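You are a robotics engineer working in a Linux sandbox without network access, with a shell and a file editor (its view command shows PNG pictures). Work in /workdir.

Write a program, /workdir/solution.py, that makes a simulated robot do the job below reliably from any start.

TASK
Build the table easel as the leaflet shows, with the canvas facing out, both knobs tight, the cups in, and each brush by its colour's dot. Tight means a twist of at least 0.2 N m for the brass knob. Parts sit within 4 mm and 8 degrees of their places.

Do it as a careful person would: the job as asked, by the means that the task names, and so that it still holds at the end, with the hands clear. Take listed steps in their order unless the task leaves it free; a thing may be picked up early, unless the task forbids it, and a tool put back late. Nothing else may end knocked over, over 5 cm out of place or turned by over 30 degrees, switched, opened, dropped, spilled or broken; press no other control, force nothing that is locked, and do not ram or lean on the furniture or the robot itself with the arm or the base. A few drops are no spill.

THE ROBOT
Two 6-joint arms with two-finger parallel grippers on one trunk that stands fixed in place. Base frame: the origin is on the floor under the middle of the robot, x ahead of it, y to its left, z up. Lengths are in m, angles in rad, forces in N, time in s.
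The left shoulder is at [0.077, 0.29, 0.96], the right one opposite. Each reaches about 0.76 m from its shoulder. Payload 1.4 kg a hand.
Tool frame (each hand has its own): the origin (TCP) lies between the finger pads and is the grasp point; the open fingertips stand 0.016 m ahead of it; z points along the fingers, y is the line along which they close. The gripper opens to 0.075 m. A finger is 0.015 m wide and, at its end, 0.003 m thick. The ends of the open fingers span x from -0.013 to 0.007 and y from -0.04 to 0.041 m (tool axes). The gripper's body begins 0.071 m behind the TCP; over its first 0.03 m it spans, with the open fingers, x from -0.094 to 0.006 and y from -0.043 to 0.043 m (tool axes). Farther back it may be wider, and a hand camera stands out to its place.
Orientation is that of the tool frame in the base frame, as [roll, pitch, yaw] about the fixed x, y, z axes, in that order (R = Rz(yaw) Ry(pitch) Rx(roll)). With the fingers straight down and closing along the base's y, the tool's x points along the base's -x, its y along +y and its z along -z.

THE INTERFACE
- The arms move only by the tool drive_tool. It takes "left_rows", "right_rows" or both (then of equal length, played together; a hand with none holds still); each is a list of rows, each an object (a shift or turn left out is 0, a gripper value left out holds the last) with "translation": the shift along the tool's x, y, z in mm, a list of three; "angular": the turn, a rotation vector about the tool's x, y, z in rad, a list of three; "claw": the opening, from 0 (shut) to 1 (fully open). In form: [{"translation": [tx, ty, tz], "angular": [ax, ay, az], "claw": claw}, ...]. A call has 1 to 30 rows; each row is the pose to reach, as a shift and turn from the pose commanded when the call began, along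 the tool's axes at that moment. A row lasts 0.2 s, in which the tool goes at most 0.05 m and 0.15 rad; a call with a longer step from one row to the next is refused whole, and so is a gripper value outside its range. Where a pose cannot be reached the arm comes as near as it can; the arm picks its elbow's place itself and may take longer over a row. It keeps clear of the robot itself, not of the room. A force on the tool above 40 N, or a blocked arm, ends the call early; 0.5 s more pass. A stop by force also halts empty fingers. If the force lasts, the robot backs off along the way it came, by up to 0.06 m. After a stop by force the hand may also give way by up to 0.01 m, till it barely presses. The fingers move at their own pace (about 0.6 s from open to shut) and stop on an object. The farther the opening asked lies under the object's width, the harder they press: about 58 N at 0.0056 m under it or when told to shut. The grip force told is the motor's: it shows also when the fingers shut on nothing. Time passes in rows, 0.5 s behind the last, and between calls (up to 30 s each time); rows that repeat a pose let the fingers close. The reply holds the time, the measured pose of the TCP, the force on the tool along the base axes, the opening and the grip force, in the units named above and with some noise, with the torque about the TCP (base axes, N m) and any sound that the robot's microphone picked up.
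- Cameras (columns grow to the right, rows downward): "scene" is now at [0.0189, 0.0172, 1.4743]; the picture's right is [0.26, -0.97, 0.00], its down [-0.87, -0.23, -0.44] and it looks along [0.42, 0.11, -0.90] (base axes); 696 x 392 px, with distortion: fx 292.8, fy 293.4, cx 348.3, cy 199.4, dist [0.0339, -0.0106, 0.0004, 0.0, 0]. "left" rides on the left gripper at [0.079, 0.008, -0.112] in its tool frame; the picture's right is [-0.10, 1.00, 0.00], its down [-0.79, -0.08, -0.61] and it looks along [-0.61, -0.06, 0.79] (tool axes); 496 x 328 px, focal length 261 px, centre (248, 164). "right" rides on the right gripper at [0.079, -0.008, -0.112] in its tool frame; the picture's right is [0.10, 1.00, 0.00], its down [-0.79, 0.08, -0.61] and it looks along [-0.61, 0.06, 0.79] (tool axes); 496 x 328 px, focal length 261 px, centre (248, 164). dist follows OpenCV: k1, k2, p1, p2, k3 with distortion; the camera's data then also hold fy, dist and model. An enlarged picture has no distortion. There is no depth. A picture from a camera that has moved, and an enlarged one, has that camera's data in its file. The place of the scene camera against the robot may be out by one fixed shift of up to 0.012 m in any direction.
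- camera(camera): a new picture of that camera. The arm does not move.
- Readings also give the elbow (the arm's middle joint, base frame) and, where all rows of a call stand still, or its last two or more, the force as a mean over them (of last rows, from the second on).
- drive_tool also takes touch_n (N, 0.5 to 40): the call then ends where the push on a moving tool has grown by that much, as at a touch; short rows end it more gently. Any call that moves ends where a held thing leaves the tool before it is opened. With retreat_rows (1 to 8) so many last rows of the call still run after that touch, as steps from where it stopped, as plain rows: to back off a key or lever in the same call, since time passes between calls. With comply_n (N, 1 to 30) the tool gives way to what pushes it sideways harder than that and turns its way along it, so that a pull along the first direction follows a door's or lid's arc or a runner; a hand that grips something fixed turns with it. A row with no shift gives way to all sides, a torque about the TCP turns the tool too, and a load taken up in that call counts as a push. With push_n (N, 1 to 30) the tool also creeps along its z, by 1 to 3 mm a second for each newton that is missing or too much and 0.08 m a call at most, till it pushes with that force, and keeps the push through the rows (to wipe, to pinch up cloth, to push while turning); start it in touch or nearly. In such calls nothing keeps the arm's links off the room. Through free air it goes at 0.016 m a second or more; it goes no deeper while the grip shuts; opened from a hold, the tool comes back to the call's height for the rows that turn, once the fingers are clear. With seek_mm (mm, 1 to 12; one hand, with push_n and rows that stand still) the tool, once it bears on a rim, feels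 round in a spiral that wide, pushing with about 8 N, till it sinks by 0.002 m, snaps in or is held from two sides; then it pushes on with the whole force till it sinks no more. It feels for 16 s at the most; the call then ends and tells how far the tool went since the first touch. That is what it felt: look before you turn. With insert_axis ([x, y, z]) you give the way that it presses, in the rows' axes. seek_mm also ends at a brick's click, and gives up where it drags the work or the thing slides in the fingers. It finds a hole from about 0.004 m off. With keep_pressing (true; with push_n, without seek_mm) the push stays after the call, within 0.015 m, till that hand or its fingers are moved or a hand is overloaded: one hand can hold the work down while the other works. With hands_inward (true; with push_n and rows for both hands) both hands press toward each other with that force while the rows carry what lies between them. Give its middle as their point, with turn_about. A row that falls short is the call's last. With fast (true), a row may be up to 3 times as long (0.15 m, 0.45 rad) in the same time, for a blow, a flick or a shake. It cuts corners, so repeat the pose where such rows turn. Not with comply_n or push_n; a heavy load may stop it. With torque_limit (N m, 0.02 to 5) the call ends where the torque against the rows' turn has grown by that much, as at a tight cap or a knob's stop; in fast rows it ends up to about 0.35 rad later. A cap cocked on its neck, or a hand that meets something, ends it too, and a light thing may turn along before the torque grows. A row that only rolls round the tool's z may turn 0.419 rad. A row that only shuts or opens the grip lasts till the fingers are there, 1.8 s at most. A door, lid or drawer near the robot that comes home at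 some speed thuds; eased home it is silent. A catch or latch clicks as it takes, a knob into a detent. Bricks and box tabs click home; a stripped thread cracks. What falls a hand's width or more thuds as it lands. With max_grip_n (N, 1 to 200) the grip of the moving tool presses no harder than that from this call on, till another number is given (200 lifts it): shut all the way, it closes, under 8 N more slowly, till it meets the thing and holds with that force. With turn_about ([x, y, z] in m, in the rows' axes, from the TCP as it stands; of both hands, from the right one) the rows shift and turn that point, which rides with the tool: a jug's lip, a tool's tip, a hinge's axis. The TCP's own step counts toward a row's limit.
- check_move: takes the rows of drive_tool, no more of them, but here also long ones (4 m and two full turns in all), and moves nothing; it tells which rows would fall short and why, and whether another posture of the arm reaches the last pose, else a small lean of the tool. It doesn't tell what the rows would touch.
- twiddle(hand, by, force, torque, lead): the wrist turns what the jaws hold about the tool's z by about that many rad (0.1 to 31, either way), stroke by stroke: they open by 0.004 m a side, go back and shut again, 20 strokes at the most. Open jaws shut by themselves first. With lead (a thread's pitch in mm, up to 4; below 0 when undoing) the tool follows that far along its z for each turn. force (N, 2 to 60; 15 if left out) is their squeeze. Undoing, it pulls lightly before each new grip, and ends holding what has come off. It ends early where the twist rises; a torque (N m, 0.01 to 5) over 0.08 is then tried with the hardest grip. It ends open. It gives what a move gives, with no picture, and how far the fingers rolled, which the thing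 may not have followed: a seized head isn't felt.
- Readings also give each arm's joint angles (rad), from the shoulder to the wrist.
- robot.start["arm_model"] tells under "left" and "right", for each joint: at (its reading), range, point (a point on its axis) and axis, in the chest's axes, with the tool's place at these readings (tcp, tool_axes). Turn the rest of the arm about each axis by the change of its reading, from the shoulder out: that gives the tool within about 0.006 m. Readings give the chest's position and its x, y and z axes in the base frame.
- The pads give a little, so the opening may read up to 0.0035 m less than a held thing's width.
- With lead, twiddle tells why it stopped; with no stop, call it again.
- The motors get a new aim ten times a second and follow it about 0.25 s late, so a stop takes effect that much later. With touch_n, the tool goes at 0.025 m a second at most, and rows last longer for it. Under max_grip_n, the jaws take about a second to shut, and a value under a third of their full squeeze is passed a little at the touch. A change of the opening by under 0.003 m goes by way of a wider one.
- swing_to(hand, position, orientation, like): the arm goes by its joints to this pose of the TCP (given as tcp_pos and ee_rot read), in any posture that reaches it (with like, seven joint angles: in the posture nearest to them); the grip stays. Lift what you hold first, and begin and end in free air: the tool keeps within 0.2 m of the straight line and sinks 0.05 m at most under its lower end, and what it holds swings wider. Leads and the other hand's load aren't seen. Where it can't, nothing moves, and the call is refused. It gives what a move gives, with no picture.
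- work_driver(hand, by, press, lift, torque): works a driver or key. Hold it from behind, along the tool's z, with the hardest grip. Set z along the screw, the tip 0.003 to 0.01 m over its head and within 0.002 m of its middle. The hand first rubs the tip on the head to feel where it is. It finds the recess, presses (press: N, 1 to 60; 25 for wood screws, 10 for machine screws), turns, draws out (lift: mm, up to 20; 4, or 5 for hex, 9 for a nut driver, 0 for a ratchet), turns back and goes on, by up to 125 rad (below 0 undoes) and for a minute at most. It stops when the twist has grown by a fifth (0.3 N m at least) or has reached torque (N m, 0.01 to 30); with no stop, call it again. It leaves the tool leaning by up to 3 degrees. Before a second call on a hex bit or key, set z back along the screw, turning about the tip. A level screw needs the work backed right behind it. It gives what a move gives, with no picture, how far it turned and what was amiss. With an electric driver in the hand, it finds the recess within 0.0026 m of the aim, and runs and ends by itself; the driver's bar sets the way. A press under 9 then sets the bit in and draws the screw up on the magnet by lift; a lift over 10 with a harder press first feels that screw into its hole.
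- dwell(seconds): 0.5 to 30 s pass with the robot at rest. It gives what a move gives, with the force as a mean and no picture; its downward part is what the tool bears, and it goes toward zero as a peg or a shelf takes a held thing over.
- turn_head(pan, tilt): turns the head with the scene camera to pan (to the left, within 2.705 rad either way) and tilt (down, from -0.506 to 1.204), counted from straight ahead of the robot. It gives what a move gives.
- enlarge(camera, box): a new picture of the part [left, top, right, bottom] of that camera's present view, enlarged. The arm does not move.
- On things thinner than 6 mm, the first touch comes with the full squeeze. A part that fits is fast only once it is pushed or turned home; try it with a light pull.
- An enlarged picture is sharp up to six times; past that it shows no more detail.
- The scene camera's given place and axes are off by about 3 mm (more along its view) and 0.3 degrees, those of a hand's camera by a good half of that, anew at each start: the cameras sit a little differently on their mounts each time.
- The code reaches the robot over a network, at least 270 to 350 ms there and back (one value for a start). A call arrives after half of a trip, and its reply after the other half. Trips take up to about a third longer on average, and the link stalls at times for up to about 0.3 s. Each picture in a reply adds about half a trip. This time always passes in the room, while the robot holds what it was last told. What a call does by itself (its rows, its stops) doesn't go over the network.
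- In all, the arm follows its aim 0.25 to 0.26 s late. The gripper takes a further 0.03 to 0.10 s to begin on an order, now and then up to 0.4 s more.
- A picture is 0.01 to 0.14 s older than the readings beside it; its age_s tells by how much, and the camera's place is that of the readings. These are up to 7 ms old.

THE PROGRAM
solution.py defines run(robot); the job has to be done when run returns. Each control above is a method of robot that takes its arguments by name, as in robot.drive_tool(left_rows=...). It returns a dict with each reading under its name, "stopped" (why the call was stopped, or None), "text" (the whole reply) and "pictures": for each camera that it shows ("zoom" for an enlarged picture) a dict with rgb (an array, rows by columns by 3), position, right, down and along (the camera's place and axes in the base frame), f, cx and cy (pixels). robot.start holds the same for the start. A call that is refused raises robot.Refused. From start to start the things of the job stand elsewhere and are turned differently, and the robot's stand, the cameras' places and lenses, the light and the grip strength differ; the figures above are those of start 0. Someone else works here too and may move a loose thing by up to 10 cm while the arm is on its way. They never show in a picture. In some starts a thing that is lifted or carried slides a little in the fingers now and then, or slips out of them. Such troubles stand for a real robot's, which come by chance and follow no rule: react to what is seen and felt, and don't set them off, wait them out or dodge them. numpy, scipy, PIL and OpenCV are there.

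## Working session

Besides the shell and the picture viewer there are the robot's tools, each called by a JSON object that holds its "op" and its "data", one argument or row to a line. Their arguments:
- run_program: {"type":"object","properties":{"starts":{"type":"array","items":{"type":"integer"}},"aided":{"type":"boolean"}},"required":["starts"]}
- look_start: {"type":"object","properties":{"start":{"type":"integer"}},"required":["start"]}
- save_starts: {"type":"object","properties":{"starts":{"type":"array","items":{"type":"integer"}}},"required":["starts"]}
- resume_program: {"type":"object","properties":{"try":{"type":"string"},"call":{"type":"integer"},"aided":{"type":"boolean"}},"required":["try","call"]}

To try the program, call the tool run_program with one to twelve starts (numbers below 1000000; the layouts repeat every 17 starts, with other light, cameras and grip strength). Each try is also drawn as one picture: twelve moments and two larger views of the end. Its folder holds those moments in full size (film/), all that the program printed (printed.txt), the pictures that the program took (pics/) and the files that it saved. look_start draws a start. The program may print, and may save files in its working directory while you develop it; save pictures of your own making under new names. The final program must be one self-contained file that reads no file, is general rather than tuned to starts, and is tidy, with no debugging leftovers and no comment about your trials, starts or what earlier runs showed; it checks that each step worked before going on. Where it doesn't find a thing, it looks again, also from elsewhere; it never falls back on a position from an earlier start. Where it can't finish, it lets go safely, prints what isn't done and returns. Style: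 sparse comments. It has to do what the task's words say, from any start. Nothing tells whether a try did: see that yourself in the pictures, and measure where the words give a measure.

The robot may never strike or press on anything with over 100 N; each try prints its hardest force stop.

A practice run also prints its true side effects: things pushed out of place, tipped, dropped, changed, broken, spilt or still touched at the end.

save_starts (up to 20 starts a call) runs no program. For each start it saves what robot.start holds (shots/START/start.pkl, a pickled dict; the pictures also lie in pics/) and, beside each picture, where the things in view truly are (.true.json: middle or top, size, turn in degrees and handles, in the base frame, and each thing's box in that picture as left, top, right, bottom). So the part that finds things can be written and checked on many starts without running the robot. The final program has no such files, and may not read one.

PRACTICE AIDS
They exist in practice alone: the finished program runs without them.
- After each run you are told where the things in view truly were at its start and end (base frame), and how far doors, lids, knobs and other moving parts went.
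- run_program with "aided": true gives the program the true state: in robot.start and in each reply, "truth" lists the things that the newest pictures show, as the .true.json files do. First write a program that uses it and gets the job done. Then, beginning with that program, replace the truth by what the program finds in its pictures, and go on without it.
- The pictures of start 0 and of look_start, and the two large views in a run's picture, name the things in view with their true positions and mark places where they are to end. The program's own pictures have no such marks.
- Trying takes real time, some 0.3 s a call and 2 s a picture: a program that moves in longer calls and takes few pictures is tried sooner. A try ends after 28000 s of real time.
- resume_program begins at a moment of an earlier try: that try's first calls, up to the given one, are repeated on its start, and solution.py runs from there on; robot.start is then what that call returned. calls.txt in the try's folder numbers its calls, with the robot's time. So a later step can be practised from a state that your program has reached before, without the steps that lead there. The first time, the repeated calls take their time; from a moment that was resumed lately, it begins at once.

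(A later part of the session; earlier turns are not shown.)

```bash
cd /workdir; cat src/f_robot.py; cat src/d_models.py
```

```text
from e_vision import *  #dev


# ---------------------------------------------------------------- what is believed about robot and parts

class Setback(Exception):
    """A step did not go as planned."""


class Belief:
    """One joint Gaussian over the errors of all that is estimated; each owner has a block in it."""

    def __init__(self):
        self.cov, self.owners = np.zeros((0, 0)), []

    def claim(self, owner, cov):
        self.cov = block_diag(self.cov, cov)
        self.owners.append(owner)
        return slice(len(self.cov) - len(cov), len(self.cov))

    def rates(self, block, M):
        out = np.zeros((6, len(self.cov)))
        out[:, block] = M
        return out

    def blur(self, block, cov, keep=1.0):
        self.cov[block] *= keep
        self.cov[:, block] *= keep
        self.cov[block, block] += cov

    def jolt(self, members, centre, cov):
        """Adds the doubt from one rigid move of several (block, place) about a centre."""
        rates = sum(self.rates(block, lever(place - centre).T) for block, place in members)
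        self.cov += rates.T @ cov @ rates

    def whiten(self, rates):
        """Nudges with these rates as L @ x with x unit normal, and what x tells about all errors."""
        L = np.linalg.cholesky(rates @ self.cov @ rates.T + 1e-9 * np.eye(len(rates)))
        return L, np.linalg.solve(L, rates @ self.cov).T

    def observe(self, rates, change, deviation):
        """Learns that one quantity with these rates is off by a change, give or take a deviation."""
        L, gain = self.whiten(rates[None])
        share = L ** 2 / (L ** 2 + deviation ** 2)
        self.learn(SimpleNamespace(gain=gain, x=(change * share / L)[0], cov=1 - share))

    def learn(self, fit):
        change = fit.gain @ fit.x
        self.cov -= fit.gain @ (np.eye(len(fit.x)) - fit.cov) @ fit.gain.T
        for owner in self.owners:
            owner.correct(change[owner.block])


class Thing:
    """A part. Its place counts from the room, or from the tool of the arm that holds it."""

    def __init__(self, kind, belief):
        self.kind, self.belief = kind, belief
        self.block = belief.claim(self, spread(0, 0))
        self.place = self.arm = None
        self.fitted, self.seats = False, None

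    @property
    def shape(self):
        return SHAPES[self.kind]

    @property
    def T(self):
        return self.arm.H @ self.place if self.arm else self.place

    @property
    def middle(self):
        return apply(self.T, self.shape.middle)

    def put(self, place, cov, arm=None, about=None):
        self.forget()
        self.place, self.arm = place, arm
        if arm:
            arm.held = self
        self.blur(cov, 0.0, about)

    def forget(self):
        if self.arm:
            self.arm.held = None
        self.place = self.arm = None

    def blur(self, cov, keep=1.0, about=None):
        """Adds doubt: about a given point, the grasp point if held, the foot if fitted, else the middle."""
        if about is None:
            about = np.zeros(3) if self.arm else self.place[:3, 3] if self.fitted else self.middle
        M = lever(self.place[:3, 3] - about)
        if self.fitted and self.kind == 'upright':  # it can only rock in its mortise
            M[:, :3] *= 0.15
        if self.kind in ROUND:
            M = M @ block_diag(np.eye(3), np.eye(3) - np.outer(self.place[:3, 2], self.place[:3, 2]))
        self.belief.blur(self.block, M @ cov @ M.T, keep)

    def loosen(self, mm):
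        """Adds doubt along the part's length."""
        way = np.append(self.place[:3, 2] * mm * MM, np.zeros(3))
        self.belief.blur(self.block, np.outer(way, way))

    def doubt(self):
        d = np.diag(self.belief.cov)[self.block]
        return math.sqrt(abs(d[:3].sum() + np.median(d[3:]) * self.shape.radius ** 2))

    def rates(self):
        if not self.arm:
            return self.belief.rates(self.block, np.eye(6))
        return self.arm.rates_at(self.T) + self.belief.rates(self.block, np.kron(np.eye(2), self.arm.H[:3, :3]))

    def correct(self, change):
        if self.place is not None:
            self.place = nudged(self.place, change)


class Finger:
    def __init__(self, arm, side):
        self.arm, self.side = arm, side

    @property
    def shape(self):
        return FINGERS[self.side]

    @property
    def T(self):
        return self.arm.H @ pose(EY * self.side * self.arm.width / 2)

    def rates(self):
        return self.arm.rates_at(self.T)


class Eye:
    """What the head's camera and the hands' cameras have in common."""
    gains = np.ones(3)

    def picture(self, around=None, margin=0.03):
        """The whole view, or the part round some points enlarged."""
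        zoom = 1
        if around is not None:
            uv = self.whole.project(np.atleast_2d(around))
            pad = margin * self.whole.f / norm(np.atleast_2d(around).mean(0) - self.camera[:3, 3])
            zoom = min(6, (self.whole.size / (np.ptp(uv, axis=0) + 2 * pad)).min())
        if zoom < 1.2:
            view = self.whole = View(self.robot.camera(camera=self.name)['pictures'][self.name], self)
        else:
            size = np.ceil(self.whole.size / zoom)
            corner = np.clip((uv.min(0) + uv.max(0) - size) / 2, 0, self.whole.size - size).round()
            box = [int(v) for v in (*corner, *(corner + size))]
            view = View(self.robot.enlarge(camera=self.name, box=box)['pictures']['zoom'], self)
        self.told(view.told)
        view.n = getattr(self.robot, 'n', 0)  #dev
        return view


class Head(Eye):
    name = 'scene'

    def __init__(self, robot, belief):
        self.robot, self.belief = robot, belief
        self.block = belief.claim(self, spread(0, 0))
        self.camera = self.whole = None

    def turn(self, pan, tilt):
        self.robot.turn_head(pan=pan, tilt=tilt)
        self.robot.dwell(seconds=0.5)
        self.camera = None
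        self.belief.blur(self.block, spread(4, 0.007), 0.0)
        return self.picture()

    def told(self, T):
        if self.camera is None:
            self.camera = T
        self.belief.blur(self.block, spread(0.05, 0.0001))

    def rates(self):
        return self.belief.rates(self.block, np.eye(6))

    def correct(self, change):
        if self.camera is not None:
            self.camera = nudged(self.camera, change)


def rows_of(steps):
    """Rows for drive_tool; their turns run on smoothly past half a turn."""
    rows, last = [], np.zeros(3)
    for M in steps:
        turn = rotvec(M[:3, :3])
        last = min(turn, turn - 2 * math.pi * unit(turn), key=lambda option: norm(option - last))
        rows.append({'translation': (M[:3, 3] / MM).tolist(), 'angular': last.tolist()})
    return rows


class Arm(Eye):
    """An arm with its camera. Poses are true ones: pictures teach it how far its readings are off."""
    ERRORS = np.array([
        [0.025] * 6,                                   # the joints' zeros
        [0.0, 0.004, 0.004, 0.015, 0.02, 0.02],        # sag for each N m
        [0.0, 0.002, 0.002, 0.004, 0.004, 0.004],      # play taken up by gravity
        [0.002] * 6,                                   # play taken up by the last move
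        [0.005] * 6,                                   # the joints' gains
        [0.0012, 0.0012, 0.0012, 0.002, 0.002, 0.003], # what changes from stop to stop
        [0.009, 0.009, 0.009, 0.008, 0.008, 0.008],    # the shoulder's place
        [0.0018, 0.0018, 0.003, 0.004, 0.004, 0.004]]) # the camera's place on the hand
    USUAL = np.array([0, 0.5, -0.2, -0.9, 0, 0])
    STIFFNESS = np.array([80, 80, 80, 10, 10, 10])
    FRICTION = np.array([[0.14, 0.0, 0.18, 0.025, 0.025, 0.015], [0, 0.045, 0, 0, 0, 0]])  # N m, and share of the load

    def __init__(self, robot, name, belief):
        self.robot, self.name, self.belief = robot, name, belief
        self.side = 1 if name == 'left' else -1
        self.chain = Chain(robot.start['arm_model'][name], np.array(robot.start['chest position']))
        self.block = belief.claim(self, np.diag(self.ERRORS.ravel() ** 2))
        self.mount_block = slice(self.block.start + 36, self.block.start + 42)
        self.errors, self.drift, self.angles = np.zeros((8, 6)), np.zeros(6), None
        self.fingers = [Finger(self, side) for side in (-1, 1)]
        self.whole = View(robot.start['pictures'][name], self)
        self.aim = self.pose_in(robot.start)
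        self.lens = inv(self.aim) @ self.whole.told
        self.parked, self.trim, self.held = False, np.zeros(3), None
        self.wish, self.sense = self.chain.solve(self.aim), np.zeros(6)
        self.read(robot.start)

    def pose_in(self, reply):
        return pose(reply[self.name + '_tcp_pos'], from_rpy(reply[self.name + '_ee_rot']))

    def read(self, reply):
        self.width, self.grip = reply[self.name + '_gripper_width'], reply[self.name + '_finger_force']
        self.force = np.array(reply.get(self.name + '_mean force', reply[self.name + '_force']))
        self.torque, self.posture = np.array(reply[self.name + '_torque']), list(reply[self.name + '_joint angles'])
        self.stands_at(self.pose_in(reply))

    def told(self, T):
        self.stands_at(T @ inv(self.lens))

    def stands_at(self, reading):
        angles = self.chain.solve(reading)
        if self.angles is not None:
            keep = math.exp(-0.01 - norm(angles - self.angles) / 0.2)
            self.unsettle(1 - keep ** 2, keep)
        self.reading, self.angles = reading, angles
        self.lag = self.chain.solve(self.aim) - angles
        idle = self.friction(angles) / self.STIFFNESS + 0.0025
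        self.terms = self.error_terms(angles, self.STIFFNESS * (self.lag - np.clip(self.lag, -idle, idle)))
        self.correct(np.zeros(self.errors.size))

    def unsettle(self, amount, keep=1.0):
        block = slice(self.block.start + 30, self.block.start + 36)
        self.belief.blur(block, np.diag(self.ERRORS[5] ** 2) * amount, keep)

    def gravity(self, q):
        T, points, axes = self.chain.forward(q)
        centres = np.vstack([(points[1:4] + points[2:5]) / 2, apply(T, [[-0.044, 0, -0.15], [-0.04, 0, -0.085]])])
        weights = np.triu(np.ones((6, 6)))[:, 1:] * [12.8, 9.8, 4.9, 3.9, 6.9]
        moment = weights @ centres - weights.sum(1, keepdims=True) * points
        return moment[:, 0] * axes[:, 1] - moment[:, 1] * axes[:, 0]

    def friction(self, q):
        return self.FRICTION[0] + self.FRICTION[1] * np.abs(self.gravity(q))

    def error_terms(self, q, effort):
        load = self.gravity(q) - effort
        return np.array([np.ones(6), load, np.tanh(load / 0.05), self.drift, q - self.USUAL, np.ones(6)])

    def correct(self, change):
        self.errors += change.reshape(8, 6)
        self.mount = shifted(turned_about(np.eye(4), self.chain.shoulder, self.errors[6, 3:]), self.errors[6, :3])
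        self.q = self.angles + (self.terms * self.errors[:6]).sum(0)
        self.H = self.tool(self.q)
        self.camera = self.H @ self.lens @ nudged(np.eye(4), self.errors[7])

    def rates_at(self, T):
        J = self.chain.jacobian(self.q)
        M = np.hstack([J * term for term in self.terms] + [lever(self.H[:3, 3] - self.chain.shoulder), 0 * J])
        return self.belief.rates(self.block, lever(T[:3, 3] - self.H[:3, 3]) @ M)

    def rates(self):
        out = self.rates_at(self.camera)
        out[:, self.block.stop - 6:self.block.stop] = np.kron(np.eye(2), self.camera[:3, :3])
        return out

    def tool(self, q):
        return self.mount @ self.chain.forward(q)[0]

    def joints(self, H):
        return self.chain.solve(inv(self.mount) @ H)

    def slack(self, q):
        return np.minimum(self.chain.slack(q - self.q + self.angles), self.chain.slack(q) + 0.02)

    def body(self, q, width):
        """The shapes of forearm, wrist, palm, camera and the two fingers, each with its pose."""
        fore, wrist, H = (self.mount @ T for T in self.chain.links(q))
        return [(FOREARM, fore), (WRIST, wrist), (PALM, H), (CAMERAS[self.side], H)] + [
            (FINGERS[side], H @ pose(EY * side * width / 2)) for side in (-1, 1)]

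    def command(self, H, force=np.zeros(3), point=np.zeros(3), moving=True):
        """The pose to ask for next, so that the tool truly gets to H against load and friction, and presses at a point."""
        q, wrench = self.joints(shifted(H, self.trim * moving)), np.append(force, np.cross(point - H[:3, 3], force))
        if self.held:
            lift = EZ * WEIGHTS.get(self.held.kind, 0.1)
            wrench += np.append(lift, np.cross(H[:3, :3] @ apply(self.held.place, self.held.shape.middle), lift))
        effort = wrench @ self.chain.jacobian(q)
        terms = self.error_terms(q - self.q + self.angles, effort)
        terms[[3, 5]] *= math.exp(-norm(q - self.q) / 0.2)
        q = q - (terms * self.errors[:6]).sum(0)
        self.wish, self.sense = q, np.clip(self.sense + (q - self.wish) / 0.0015, -1, 1) * moving
        q = q + (effort + self.sense * self.friction(q)) / self.STIFFNESS
        return self.chain.forward(self.chain.within_reach(q))[0]

    def send(self, aims, jaws=None, **options):
        """Plays commanded poses, one a row. Gives why the arm was stopped, or None."""
        while aims:
            steps = list(itertools.takewhile(lambda M: norm(rotvec(M[:3, :3])) < 2.6,
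                                             (inv(self.aim) @ A for A in aims[:30])))
            rows = rows_of(steps)
            if jaws is not None:
                rows[0]['claw'] = float(np.clip(jaws / OPENING, 0, 1))
            reply = self.robot.drive_tool(**{self.name + '_rows': rows}, **options)
            for step in np.diff(self.chain.solve(np.array([self.aim] + aims[:len(rows)])), axis=0):
                self.drift = np.clip(self.drift + step / 0.007, -1, 1)
            self.aim, aims = aims[len(rows) - 1], aims[len(rows):]
            self.unsettle(0.1, 0.95)
            self.read(reply)
            self.parked = False
            stopped = reply['stopped'] or next((why for key, why in reply.items() if 'out of reach' in key), None)
            if stopped:
                note('stopped', stopped)  #dev
                self.anchor(self.reading)
                return stopped
        return None

    def vet(self, aims):
        rows = rows_of(inv(self.aim) @ np.array(aims[::-1][::len(aims) // 30 + 1][::-1]))
        verdict = self.robot.check_move(**{self.name + '_rows': rows})['text']
        if 'fall short' in verdict:
            raise Setback(verdict)

    def rows(self, aims, pace):
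        """Straight lines through commanded poses, no more than pace in a row."""
        rows = [self.aim]
        for aim in aims:
            start, step = rows[-1], gap(aim, rows[-1])
            count = math.ceil(max(norm(step[:3]) / pace, norm(step[3:]) / 0.14, 1))
            rows += [nudged(start, step * k / count) for k in range(1, count + 1)]
        return rows[1:]

    def play(self, aims, pace, jaws=None, pressing=False):
        rows = self.rows(aims, pace)
        if pace > 0.04:
            self.vet(rows)
        stopped = self.send(rows, jaws)
        if pressing and stopped and 'short by' in stopped:
            stopped = None
        if stopped or (self.held and self.width < 3 * MM):
            raise Setback(stopped or 'it slipped from the fingers')

    def glide(self, poses, pace=0.012, jaws=None):
        self.play([self.command(H) for H in poses], pace, jaws)

    def reach(self, poses, within=1.5 * MM, pace=0.008):
        """Glides through free air, then makes up for what the last pose was missed by."""
        self.glide(poses, pace)
        for _ in range(4):
            off = poses[-1][:3, 3] - self.H[:3, 3]
            note('   reach', off / MM)  #dev
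            if norm(off) < within:
                break
            self.trim = np.clip(self.trim + 0.7 * off, -6 * MM, 6 * MM)
            self.glide(poses[-1:])
            within *= 1.15

    def rest(self):
        self.read(self.robot.dwell(seconds=0.5))

    def set_jaws(self, width):
        self.send([self.aim] * 2, width)

    def swing_to(self, aim, **options):
        reply = self.robot.swing_to(hand=self.name, position=aim[:3, 3].tolist(), orientation=to_rpy(aim[:3, :3]), **options)
        self.aim = self.pose_in(reply) if reply['stopped'] else aim
        self.read(reply)

    def anchor(self, aim):
        """Rows count from the commanded pose. This makes it a known one, close to where the tool is."""
        self.aim = aim
        self.stands_at(self.reading)
        with contextlib.suppress(self.robot.Refused):
            self.swing_to(aim, like=self.posture)
from c_shape import *  #dev


# ---------------------------------------------------------------- the kit and the robot
# The easel's frame: origin on the mat between the mortises, x to the back, y to the left.
# Every part is drawn as it sits in the finished easel; the peg points along its own z.

POSTS = (70, -70)
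BASE_TOP = 27.8
CUP_HOLES = [(-92.7, y) for y in (30, -30)]
BRUSH_HOLES = [(-92.7, y) for y in (118, 80, -80, -118)]
DOT_X = -107.4
PEG_HOLE, SHOULDER, RAIL_TOP, THREAD, STUD_TIP = 53, 205, 214.8, 5.8, 228
MORTISE_DEPTH, WELL_DEPTH, LEDGE_AT = 22.8, 19.8, 60
MAT_THICK, REST_HEIGHT = 8.7, 10
TIGHT = 0.27  # N m, with a margin over the 0.2 asked for
BRUSH_COLOURS = ('red', 'yellow', 'green', 'blue')
ROUND = ('cup', 'knob', 'peg', *BRUSH_COLOURS)
RODS = ('upright', *BRUSH_COLOURS)
BARS = ('brace', 'ledge', 'clamp', 'rail')
WEIGHTS = {'upright': 0.4, 'brace': 0.4, 'ledge': 0.7, 'clamp': 0.6, 'rail': 0.3, 'canvas': 0.6, 'knob': 0.4, 'cup': 0.3}


def base_shape():
    s = Shape().box((-114.7, -70.7), span(270), (0, BASE_TOP), 'wood').box((25.3, 50.1), span(102), (0, 19.3))
    for y in POSTS:
        s.box((-70.7, 54.8), span(38, y), (0, BASE_TOP), 'wood').slot(0, y, BASE_TOP, 14.2, 20.3)
    for x, y in CUP_HOLES:
        s.ring((x, y, BASE_TOP), 15.5)
    for x, y in BRUSH_HOLES:
        s.ring((x, y, BASE_TOP), 7.4).ring((DOT_X, y, BASE_TOP + 0.3), 4.4)
    return s.done()


def fence_shape():
    s = Shape()
    for k in (-1, 1):
        s.box((-123.3, -115.9), span(29.6, 70 * k), (0, 11.4)).box((-109.5, -75), span(7.6, 139.6 * k), (0, 11.4))
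    return s.done()


def rests_shape():
    s = Shape()
    for x, y in itertools.product((-70, 10), (190, 260, 330, 390)):
        s.box(span(7.8, x), span(27.8, y), (0, REST_HEIGHT))
    return s.done()


def bar_shape(xs, length, paint, lip=None):
    s = Shape().box(xs, span(length), (0, 11.8), paint)
    if lip:
        s.box((xs[0], xs[0] + 5), span(length), lip, paint)
    for y in POSTS:
        s.slot(0, y, 11.8, 15.7, 21.7).slot(0, y, 0, 15.7, 21.7, -1)
    return s.done()


def rail_shape():
    s = Shape().box(span(27.7), span(179.7), (0, 9.8), 'walnut')
    for y in POSTS:
        s.ring((0, y, 9.8), 8.5).ring((0, y, 9.8), 5.6)
    return s.done()


def upright_shape():
    levels = ((5.3, 8.3, 0), (6.9, 9.9, 3), (6.9, 9.9, 195), (3.2, 6.2, SHOULDER))
    s = Shape(crisp=0.3).hull([(i * x, j * y, z) for x, y, z in levels for i in (-1, 1) for j in (-1, 1)], 'wood')
    s.lathe([(2.9, SHOULDER), (2.9, 223), (0.7, STUD_TIP)], rims=())
    return s.ring((-7, 0, PEG_HOLE), 3.1, -EX).ring((7, 0, PEG_HOLE), 3.1, EX).done()


def peg_shape():
    head = [p for z in (-19.4, 0) for p in circle(8, 0.5) * 7 / math.cos(math.pi / 8) + EZ * z]
    s = Shape().hull(head).lathe([(2.9, 0), (2.9, 25), (1.5, 28)], 'walnut', rims=())
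    for n, z in itertools.product(circle(8), (-15, -10, -5)):
        s.spot((7 * n + EZ * z) * MM, n, 'walnut')
    return s.done()


def cup_shape():
    s = Vessel(12).lathe([(14.2, 0), (15, 2), (15, 40)], 'white').ring((0, 0, 40), 11.8).ring((0, 0, 5), 11.8)
    for p in circle(16):
        s.spot((13.4 * p + EZ * 40) * MM, EZ, 'white')
    return s.done()


def knob_shape():
    s = Shape().lathe([(12.9, 5), (12.9, 13), (12, 14)], rims=(0, 2)).lathe([(8, 0), (8, 5)], rims=(0,))
    for p in circle(16):
        s.spot((8 * p + EZ * 14) * MM, EZ, 'brass')
        s.spot((10.5 * p + EZ * 5) * MM, -EZ, 'brass')
        s.spot((12.9 * p + EZ * 9) * MM, p, 'brass')
    return s.ring((0, 0, 14), 3.2).ring((0, 0, 0), 3.2, -EZ).done()


def brush_shape(colour):
    s = Shape().lathe([(5.5, 0), (6.9, 3), (6.9, 66)], colour, rims=(0,))
    return s.lathe([(7.2, 66), (7.2, 88)], rims=(0,)).lathe([(7.55, 88), (7.55, 106)]).done()


def canvas_shape():
    s = Shape().box(span(12.9), span(159.2), (0, 99.5))
    for y, z in itertools.product((-10, 0, 10), (20, 35, 50, 65, 80)):
        s.spot(np.array([-6.45, y, z]) * MM, -EX, 'pink')
        s.spot(np.array([6.45, y, z]) * MM, EX, 'white')
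    for y in range(-70, 71, 20):
        s.spot(np.array([0, y, 99.5]) * MM, EZ, 'white')
    return s.done()


SHAPES = {
    'base': base_shape(), 'upright': upright_shape(), 'peg': peg_shape(), 'cup': cup_shape(), 'knob': knob_shape(),
    'canvas': canvas_shape(), 'rail': rail_shape(), 'brace': bar_shape(span(31.8), 189.6, 'wood'),
    'ledge': bar_shape((-27.8, 15.8), 209.6, 'teal', (11.8, 23.6)),
    'clamp': bar_shape((-30, 15.8), 183.8, 'pink', (-6.8, 0)),
    **{colour: brush_shape(colour) for colour in BRUSH_COLOURS}}
MAT = Shape(60).box((-179.8, 119.3), span(838.8), (-MAT_THICK, 0)).done()
PROPS = [fence_shape(), rests_shape()]
RACKS = [Shape().box((-19.7, 89.8), span(39.8, -190), (0, 19.6)).done(),
         Shape().box((-9.9, 20.1), (-409.6, -235), (0, 17.7)).done(),
         Shape().box((64.5, 72.2), span(69.6, -325), (0, 14.4)).box((87.8, 95.5), span(69.6, -325), (0, 14.4)).done()]
TABLE = Shape(2000).block((-260, 600), (-700, 1200), (-60, -MAT_THICK)).done()
LEAFLET = Shape(100).block((135, 250), (-60, 520), (0, 240)).done()
TRUNK = (Shape(100).block((-100, 163), span(880), (600, 858)).rod((-30, 0, 858), (-30, 0, 1550), 70)
         .rod((65, 300, 858), (65, 300, 1000), 55).rod((65, -300, 858), (65, -300, 1000), 55).done())


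def finger_shape(side):
    s = Shape(5)
    levels = [(16, -5.5, 5.5, 0, 2), (-12, -30.5, 6, 0, 7.5), (-57, -70, 6, 2.5, 28)]
    for pair in zip(levels, levels[1:]):
        s.hull([(x, side * y, z) for z, *xs, y0, y1 in pair for x in xs for y in (y0, y1)])
    s.solid([(x, side * y, z) for x, z in ((-45, -30), (-94, -52), (-94, -70), (-45, -70)) for y in (2, 21)])
    return s.block((-45, 6) if side < 0 else (-94, -45), (side * 2, side * 36), (-72, -57)).block((-94, 6), (2 * side, 28 * side), (-70, -57)).done()


def camera_shape(side):
    lean = rot(EZ * 0.1 * side) @ rot(EY * -0.66)
    s = Shape(6).rod((-20, 2 * side, -120), (85, 8 * side, -122), 5, 4)
    s.solid(np.array(list(itertools.product((-12, 12), repeat=3))) @ lean.T + (87, 8.7 * side, -122))
    return s.done()


OPENING = 0.075
FINGERS = {side: finger_shape(side) for side in (-1, 1)}
CAMERAS = {side: camera_shape(side) for side in (-1, 1)}
PALM = (Shape(12).block((-94, 6), span(86), (-91, -60)).block((-93, -70), span(26), (-110, -90))
        .rod((-44, 0, -90), (-44, 0, -190), 28.5).done())
WRIST = (Shape(12).rod((28, 0, -74), (92, 0, -74), 31).block((-15, 45), span(76), (-45, 20))
         .block((28, 72), span(60), (-74, -20)).done())
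FOREARM = (Shape(30).block((0, 245), span(56), span(56, 58)).block((-30, 90), span(90), (-30, 85))
           .rod((245, -35, 60), (245, 35, 60), 31).done())
```

```bash
cd /workdir; cat src/a_geom.py src/b_kin.py src/c_shape.py; cat build.py; cat ed.py
```

```text
import contextlib
import copy
import itertools
import math
from types import SimpleNamespace

import cv2
import numpy as np
from scipy.linalg import block_diag
from scipy.spatial import ConvexHull
from devlog import note, keep_view, check  #dev

MM, DEG = 1e-3, math.pi / 180
EX, EY, EZ = np.eye(3)


# ---------------------------------------------------------------- geometry

def unit(v):
    v = np.asarray(v, float)
    return v / np.maximum(np.linalg.norm(v, axis=-1, keepdims=True), 1e-12)


def norm(v):
    return float(np.linalg.norm(v))


def rot(v):
    return cv2.Rodrigues(np.asarray(v, float))[0]


def rotvec(R):
    v = np.array([R[2, 1] - R[1, 2], R[0, 2] - R[2, 0], R[1, 0] - R[0, 1]]) / 2
    s, c = norm(v), (np.trace(R) - 1) / 2
    if s < 1e-6 and c < 0:
        return math.pi * unit(max((R + np.eye(3)).T, key=norm))
    return v * (math.atan2(s, c) / s if s > 1e-12 else 1.0)


def pose(p=(0, 0, 0), R=None):
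    T = np.eye(4)
    T[:3, 3] = p
    if R is not None:
        T[:3, :3] = R
    return T


def at_mm(x=0.0, y=0.0, z=0.0, R=None):
    return pose(np.array([x, y, z]) * MM, R)


def inv(T):
    return pose(-T[:3, :3].T @ T[:3, 3], T[:3, :3].T)


def apply(T, X):
    return np.asarray(X, float) @ T[:3, :3].T + T[:3, 3]


def shifted(T, d):
    return pose(T[:3, 3] + d, T[:3, :3])


def nudged(T, d):
    """T shifted by d[:3] and turned about its own origin by d[3:], in outer axes."""
    return pose(T[:3, 3] + d[:3], rot(d[3:]) @ T[:3, :3])


def gap(A, B):
    """The nudge that takes B to A."""
    return np.concatenate([A[:3, 3] - B[:3, 3], rotvec(A[:3, :3] @ B[:3, :3].T)])


def turned_about(T, point, v):
    R = rot(v)
    return pose(point + R @ (T[:3, 3] - point), R @ T[:3, :3])


def skew(v):
    return np.array([[0, -v[2], v[1]], [v[2], 0, -v[0]], [-v[1], v[0], 0.0]])


def lever(arm):
    """What a nudge at one point does at another, arm away."""
    M = np.eye(6)
    M[:3, 3:] = -skew(arm)
    return M


def spread(shift, turn):
    """The covariance of a nudge, from its deviations in mm and rad."""
    return np.diag(np.concatenate([np.ones(3) * shift * MM, np.ones(3) * turn]) ** 2)


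def spin(axis, degrees):
    return pose(R=rot(axis * degrees * DEG))


def heading(v):
    return math.atan2(v[1], v[0])


def wrap(a):
    return (a + math.pi) % (2 * math.pi) - math.pi


def angle(a, b):
    return math.atan2(norm(np.cross(a, b)), float(np.dot(a, b)))


def swing(a, b):
    """The least turn that takes direction a to direction b."""
    axis = np.cross(a, b)
    if norm(axis) < 1e-9:
        axis = np.cross(a, EX if abs(a[0]) < 0.9 else EY)
    return rot(unit(axis) * angle(a, b))


def tool_axes(yaw, tilt=0.0, roll=0.0):
    """Fingers down, their tips leant by tilt toward the heading yaw."""
    return rot(EZ * yaw) @ rot(EX * roll) @ rot(EY * -tilt) @ np.diag([-1.0, 1.0, -1.0])


def from_rpy(r):
    return rot(EZ * r[2]) @ rot(EY * r[1]) @ rot(EX * r[0])


def to_rpy(R):
    return [math.atan2(R[2, 1], R[2, 2]), -math.asin(np.clip(R[2, 0], -1, 1)), math.atan2(R[1, 0], R[0, 0])]
from a_geom import *  #dev


# ---------------------------------------------------------------- arm kinematics

class Chain:
    """One arm, with its angles counted from the pose: upper arm up, forearm ahead, fingers down."""
    AXES = np.array([EZ, EY, EY, EY, EX, EZ])
    ZERO = np.array([0, 0, math.pi / 2, math.pi / 2, math.pi / 2, 0])
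    USED = [0, 1, 3, 4, 5, 6]

    def __init__(self, model, chest):
        now = np.array(model['at'])[self.USED]
        points = np.array(model['point'])[self.USED] + chest
        axes = unit(np.array(model['axis'])[self.USED])
        M, at_zero, sign = np.eye(4), [], []
        for i in range(6):
            at_zero.append(apply(M, points[i]))
            sign.append(np.sign(M[:3, :3] @ axes[i] @ self.AXES[i]))
            M = M @ turned_about(np.eye(4), points[i], axes[i] * (self.ZERO[i] - now[i]))
        self.points, self.sign = np.array(at_zero), np.array(sign)
        self.home = pose(apply(M, np.array(model['tcp']) + chest), tool_axes(0))
        self.limits = np.sort((np.array(model['range'])[self.USED].T - self.ZERO) * self.sign, axis=0)
        self.cross = np.array([self.points[5, 0], self.points[0, 1], self.points[4, 2]])
        self.cross_in_tool = apply(inv(self.home), self.cross)
        self.shoulder = np.array([*self.points[0, :2], self.points[1, 2]])
        self.crook = math.atan2(*(self.points[3] - self.points[2])[[0, 2]])

    def forward(self, q):
        """The tool's pose, with a point on each joint's axis and that axis."""
        R, t = np.eye(3), np.zeros(3)
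        points, axes = np.empty((6, 3)), np.empty((6, 3))
        for i in range(6):
            points[i], axes[i] = R @ self.points[i] + t, R @ self.AXES[i]
            R = R @ rot(self.AXES[i] * q[i])
            t = points[i] - R @ self.points[i]
        return pose(t, R) @ self.home, points, axes

    def links(self, q):
        """The frames of forearm and wrist, each at its first joint, and of the tool."""
        T, points, _ = self.forward(q)
        return [pose(points[i], rot(EZ * q[0]) @ rot(EY * q[1:i + 1].sum())) for i in (2, 3)] + [T]

    def jacobian(self, q):
        T, points, axes = self.forward(q)
        return np.vstack([np.cross(axes, T[:3, 3] - points).T, axes.T])

    def solve(self, T):
        """The angles for one or many tool poses, limits aside; too far a pose gets a straight elbow."""
        w = T[..., :3, :3] @ self.cross_in_tool + T[..., :3, 3] - self.shoulder
        turn = np.arctan2(w[..., 1], w[..., 0])
        R = T[..., :3, :3] @ self.home[:3, :3].T
        cos, sin = np.cos(turn)[..., None], np.sin(turn)[..., None]
        ahead, across = cos * R[..., 0, :] + sin * R[..., 1, :], cos * R[..., 1, :] - sin * R[..., 0, :]
        pitch = np.arctan2(ahead[..., 2], R[..., 2, 2])
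        side = -np.arcsin(np.clip(across[..., 2], -1, 1))
        roll = np.arctan2(across[..., 0], across[..., 1])
        drop = self.points[3, 2] - self.cross[2]
        r = np.hypot(w[..., 0], w[..., 1]) + drop * np.sin(pitch) - (self.points[1, 0] - self.shoulder[0])
        z = w[..., 2] + drop * np.cos(pitch)
        a, b = norm(self.points[2] - self.points[1]), norm(self.points[3] - self.points[2])
        bend = np.arccos(np.clip((r * r + z * z - a * a - b * b) / (2 * a * b), -1, 1))
        lean = np.arctan2(r, z) - np.arctan2(b * np.sin(bend), a + b * np.cos(bend))
        elbow = bend - self.crook
        return np.stack([turn, lean, elbow, pitch - lean - elbow, side, roll], -1)

    def within_reach(self, q):
        low = np.maximum(self.limits[0], [-9, -9, 0.15 - self.crook, -9, -9, -9])
        return np.clip(q, low + 0.005, self.limits[1] - 0.005)

    def slack(self, q):
        """How far (rad) the angles are from the joints' ends and from a straight elbow."""
        ends = np.minimum(q - self.limits[0], self.limits[1] - q).min(-1)
        return np.minimum(ends, (q[..., 2] + self.crook - 0.25) / 2)
from b_kin import *  #dev


# ---------------------------------------------------------------- shapes (given in mm, kept in m)

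class Shape:
    """Convex solids, for sight lines and clearance, with the edges and colours that a camera sees."""

    def __init__(self, grain=8, crisp=1.0):
        self.solids, self.corners, self.skin, self.edges, self.spots, self.paints = [], [], [], [], [], []
        self.grain, self.crisp = grain * MM, crisp  # crisp: how surely an edge between two faces in sight shows

    def solid(self, points):
        points = np.array(points, float) * MM
        hull = ConvexHull(points)
        self.solids.append(np.unique(hull.equations.round(7), axis=0))
        self.corners.append(points[hull.vertices])
        for i, j, a, b in creases(hull):
            self.skin.append(np.linspace(a, b, int(norm(b - a) / self.grain) + 2))
        return hull

    def block(self, xs, ys, zs):
        self.solid(list(itertools.product(xs, ys, zs)))
        return self

    def rod(self, a, b, radius, sides=8):
        ring = circle(sides, 0.5) @ swing(EZ, unit(np.subtract(b, a))).T * radius / math.cos(math.pi / sides)
        self.solid(np.vstack([ring + a, ring + b]))
        return self

    def spot(self, point, normal, paint):
        self.spots.append([*point, *normal])
        self.paints.append(paint)

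    def hull(self, points, paint=None):
        hull = self.solid(points)
        normals = hull.equations[:, :3]
        for i, j, a, b in creases(hull):
            self.edges.append([*a, *b, *normals[i], *normals[j], normals[i] @ normals[j] < 0.6, len(self.solids) - 1])
        for face, n in zip(hull.simplices, normals):
            a, b, c = hull.points[face]
            if paint and norm(np.cross(b - a, c - a)) > 4e-4:
                for w in ((1, 1, 1), (4, 1, 1), (1, 4, 1), (1, 1, 4)):
                    self.spot(np.dot(w, [a, b, c]) / sum(w), n, paint)
        return self

    def box(self, xs, ys, zs, paint=None):
        return self.hull(list(itertools.product(xs, ys, zs)), paint)

    def outline(self, points, normal):
        points = np.array(points, float) * MM
        for a, b in zip(points, np.roll(points, -1, axis=0)):
            self.edges.append([*a, *b, *normal, *normal, True, -1])
        return self

    def slot(self, x, y, z, dx, dy, up=1):
        signs = ((-1, -1), (1, -1), (1, 1), (-1, 1))
        return self.outline([(x + i * dx / 2, y + j * dy / 2, z) for i, j in signs], EZ * up)

    def ring(self, centre, radius, normal=EZ):
        return self.outline(np.array(centre) + radius * 1.003 * circle(32) @ swing(EZ, normal).T, normal)

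    def lathe(self, profile, paint=None, rims=None):
        """A convex body of revolution about z, from (radius, z) pairs; rims lists the sharp ones."""
        self.solid([p for r, z in profile for p in circle(10) * r * 0.99 + EZ * z])
        spokes, mids = circle(40), circle(40, 0.5)
        slopes = [(0, -1)] + [unit([z1 - z0, r0 - r1]) for (r0, z0), (r1, z1) in zip(profile, profile[1:])] + [(0, 1)]
        normals = [mids * s[0] + EZ * s[1] for s in slopes]
        rings = [(spokes * r * 1.001 + EZ * z) * MM for r, z in profile]
        for k, ring in enumerate(rings):
            sharp = k in rims if rims is not None else np.dot(slopes[k], slopes[k + 1]) < 0.8
            for i in range(40):
                self.edges.append([*ring[i], *ring[(i + 1) % 40], *normals[k][i], *normals[k + 1][i], sharp, -1])
            for i in range(40 if k else 0):
                self.edges.append([*rings[k - 1][i], *ring[i], *normals[k][i - 1], *normals[k][i], False, -1])
                if paint and i % 3 == 0 and profile[k][1] - profile[k - 1][1] > 5:
                    for s in (0.25, 0.5, 0.75):
                        self.spot(s * ring[i] + (1 - s) * rings[k - 1][i], normals[k][i], paint)
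        return self

    def done(self):
        self.edges = np.array(self.edges, float).reshape(-1, 14)
        self.spots, self.paints = np.array(self.spots, float).reshape(-1, 6), np.array(self.paints)
        self.points = np.vstack(self.corners)
        self.skin = np.unique(np.vstack(self.skin).round(5), axis=0)
        self.low, self.high = self.points.min(0), self.points.max(0)
        self.middle = (self.low + self.high) / 2
        self.radius = np.linalg.norm(self.points - self.middle, axis=1).max()
        self.planes = np.vstack(self.solids)
        self.firsts = np.cumsum([0] + [len(s) for s in self.solids[:-1]])
        return self

    def outside(self, X, axes=3):
        d = np.abs(X - self.middle[:axes]) - (self.high - self.middle)[:axes]
        return np.maximum(np.maximum(d[..., 0], d[..., 1]), d[..., -1])

    def depths(self, X):
        """For each point and solid, about how far the point is outside it."""
        return np.maximum.reduceat(X @ self.planes[:, :3].T + self.planes[:, 3], self.firsts, axis=1)

    def hides(self, eye, X, grow):
        ray = X - eye
        s = np.clip(ray @ (self.middle - eye) / np.maximum((ray * ray).sum(1), 1e-12), 0, 1)
        near = np.linalg.norm(eye + ray * s[:, None] - self.middle, axis=1) < self.radius + max(grow, 0)
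        hidden = np.zeros(len(X), bool)
        if near.any():
            start = self.planes[:, :3] @ eye + self.planes[:, 3] - grow
            rate = ray[near] @ self.planes[:, :3].T
            rate[np.abs(rate) < 1e-12] = 1e-12
            t = -start / rate
            enter = np.maximum.reduceat(np.where(rate < 0, t, 0), self.firsts, axis=1)
            leave = np.minimum.reduceat(np.where(rate > 0, t, 1), self.firsts, axis=1)
            hidden[near] = (np.maximum(enter, 0) < np.minimum(leave, 1)).any(1)
        return hidden

    def sample(self, eye, step):
        """Points, tangents and edge numbers on the edges seen from eye, step rad apart."""
        e = self.edges
        sight = unit(eye - (e[:, :3] + e[:, 3:6]) / 2)
        f1, f2 = (e[:, 6:9] * sight).sum(1), (e[:, 9:12] * sight).sum(1)
        flat = (e[:, 6:9] == e[:, 9:12]).all(1)
        crease = (e[:, 12] > 0) & (np.minimum(f1, f2) > np.where(flat, 0.2, 0.1))
        index = np.flatnonzero(crease | (f1 * f2 < 0))
        a, b = e[index, :3], e[index, 3:6]
        arc = np.linalg.norm(unit(a - eye) - unit(b - eye), axis=1)
        ends = np.cumsum(arc)
        marks = np.arange(step / 2, ends[-1] if len(ends) else 0, step)
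        k = np.searchsorted(ends, marks)
        s = (ends[k] - marks) / arc[k]
        da, db = np.linalg.norm(a[k] - eye, axis=1), np.linalg.norm(b[k] - eye, axis=1)
        s = (s / da / (s / da + (1 - s) / db))[:, None]
        X, tangent, index = a[k] * s + b[k] * (1 - s), unit(b[k] - a[k]), index[k]
        keep = ~self.hides(eye, X, -0.15 * MM)
        if len(self.solids) > 1 and len(X):
            keep &= (e[index, 13] < 0) | ((self.depths(X) < 0.05 * MM).sum(1) < 2)
        return X[keep], tangent[keep], index[keep]


class Vessel(Shape):
    """A shape whose inside shows through a round mouth at its top."""

    def __init__(self, bore):
        super().__init__()
        self.bore = bore * MM

    def hides(self, eye, X, grow):
        hidden = super().hides(eye, X, grow)
        if eye[2] > self.high[2]:
            mouth = X + (eye - X) * (self.high[2] - X[:, 2:]) / np.maximum(eye[2] - X[:, 2:], 1e-6)
            hidden &= (np.linalg.norm([X[:, :2], mouth[:, :2]], axis=2).max(0) > self.bore) | (X[:, 2] < MM)
        return hidden


def creases(hull):
    for i, face in enumerate(hull.simplices):
        for j in hull.neighbors[i]:
            if j > i and hull.equations[i, :3] @ hull.equations[j, :3] < 0.9999:
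                yield (i, j, *hull.points[sorted(set(face) & set(hull.simplices[j]))])


def clearance(these, those, enough):
    """The least distance between two lists of (shape, pose), counted up to enough."""
    if not these or not those:
        return enough
    middles = [np.array([apply(T, s.middle) for s, T in group]) for group in (these, those)]
    radii = [np.array([s.radius for s, _ in group]) for group in (these, those)]
    apart = np.linalg.norm(middles[0][:, None] - middles[1], axis=2) - radii[0][:, None] - radii[1]
    least = enough
    for i, j in zip(*np.nonzero(apart < enough)):
        (a, A), (b, B) = these[i], those[j]
        M = inv(B) @ A
        pairs = (a, b, M), (b, a, inv(M))
        if all(q.outside(apply(N, p.middle)) < p.radius + least for p, q, N in pairs):
            for p, q, N in pairs:
                X = apply(N, p.skin)
                X = X[q.outside(X) < least]
                if len(X):
                    least = min(least, q.depths(X).min())
    return least


def circle(n, phase=0.0):
    a = (np.arange(n) + phase) * 2 * math.pi / n
    return np.stack([np.cos(a), np.sin(a), 0 * a], axis=1)


def span(size, middle=0.0):
    return middle - size / 2, middle + size / 2
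"""python build.py [out]: the self-contained program"""
import glob,re,sys
text=''.join(open(f).read().rstrip('\n')+'\n' for f in sorted(glob.glob('/workdir/src/[a-z]_*.py')))
text='\n'.join(l for l in text.split('\n') if not l.rstrip().endswith('#dev'))
text=re.sub(r'\n{4,}','\n\n\n',text)
compile(text,'solution','exec'); assert 'note(' not in text and 'keep_view' not in text
open(sys.argv[1] if len(sys.argv)>1 else '/workdir/solution.py','w').write(text); print(text.count('\n'),'lines')
def sub(f,a,b,n=1):
    import glob
    f=glob.glob(f'/workdir/src/{f}*.py')[0] if len(f)<3 else f
    s=open(f).read(); assert a in s,(f,a); assert n!=1 or s.count(a)==1,('many',f,a); open(f,'w').write(s.replace(a,b))
def cut(f,a,b,new):
    import glob
    f=glob.glob(f'/workdir/src/{f}*.py')[0] if len(f)<3 else f
    s=open(f).read(); i=s.index(a); j=s.index(b,i+1) if b else len(s); open(f,'w').write(s[:i]+new+s[j:])
```

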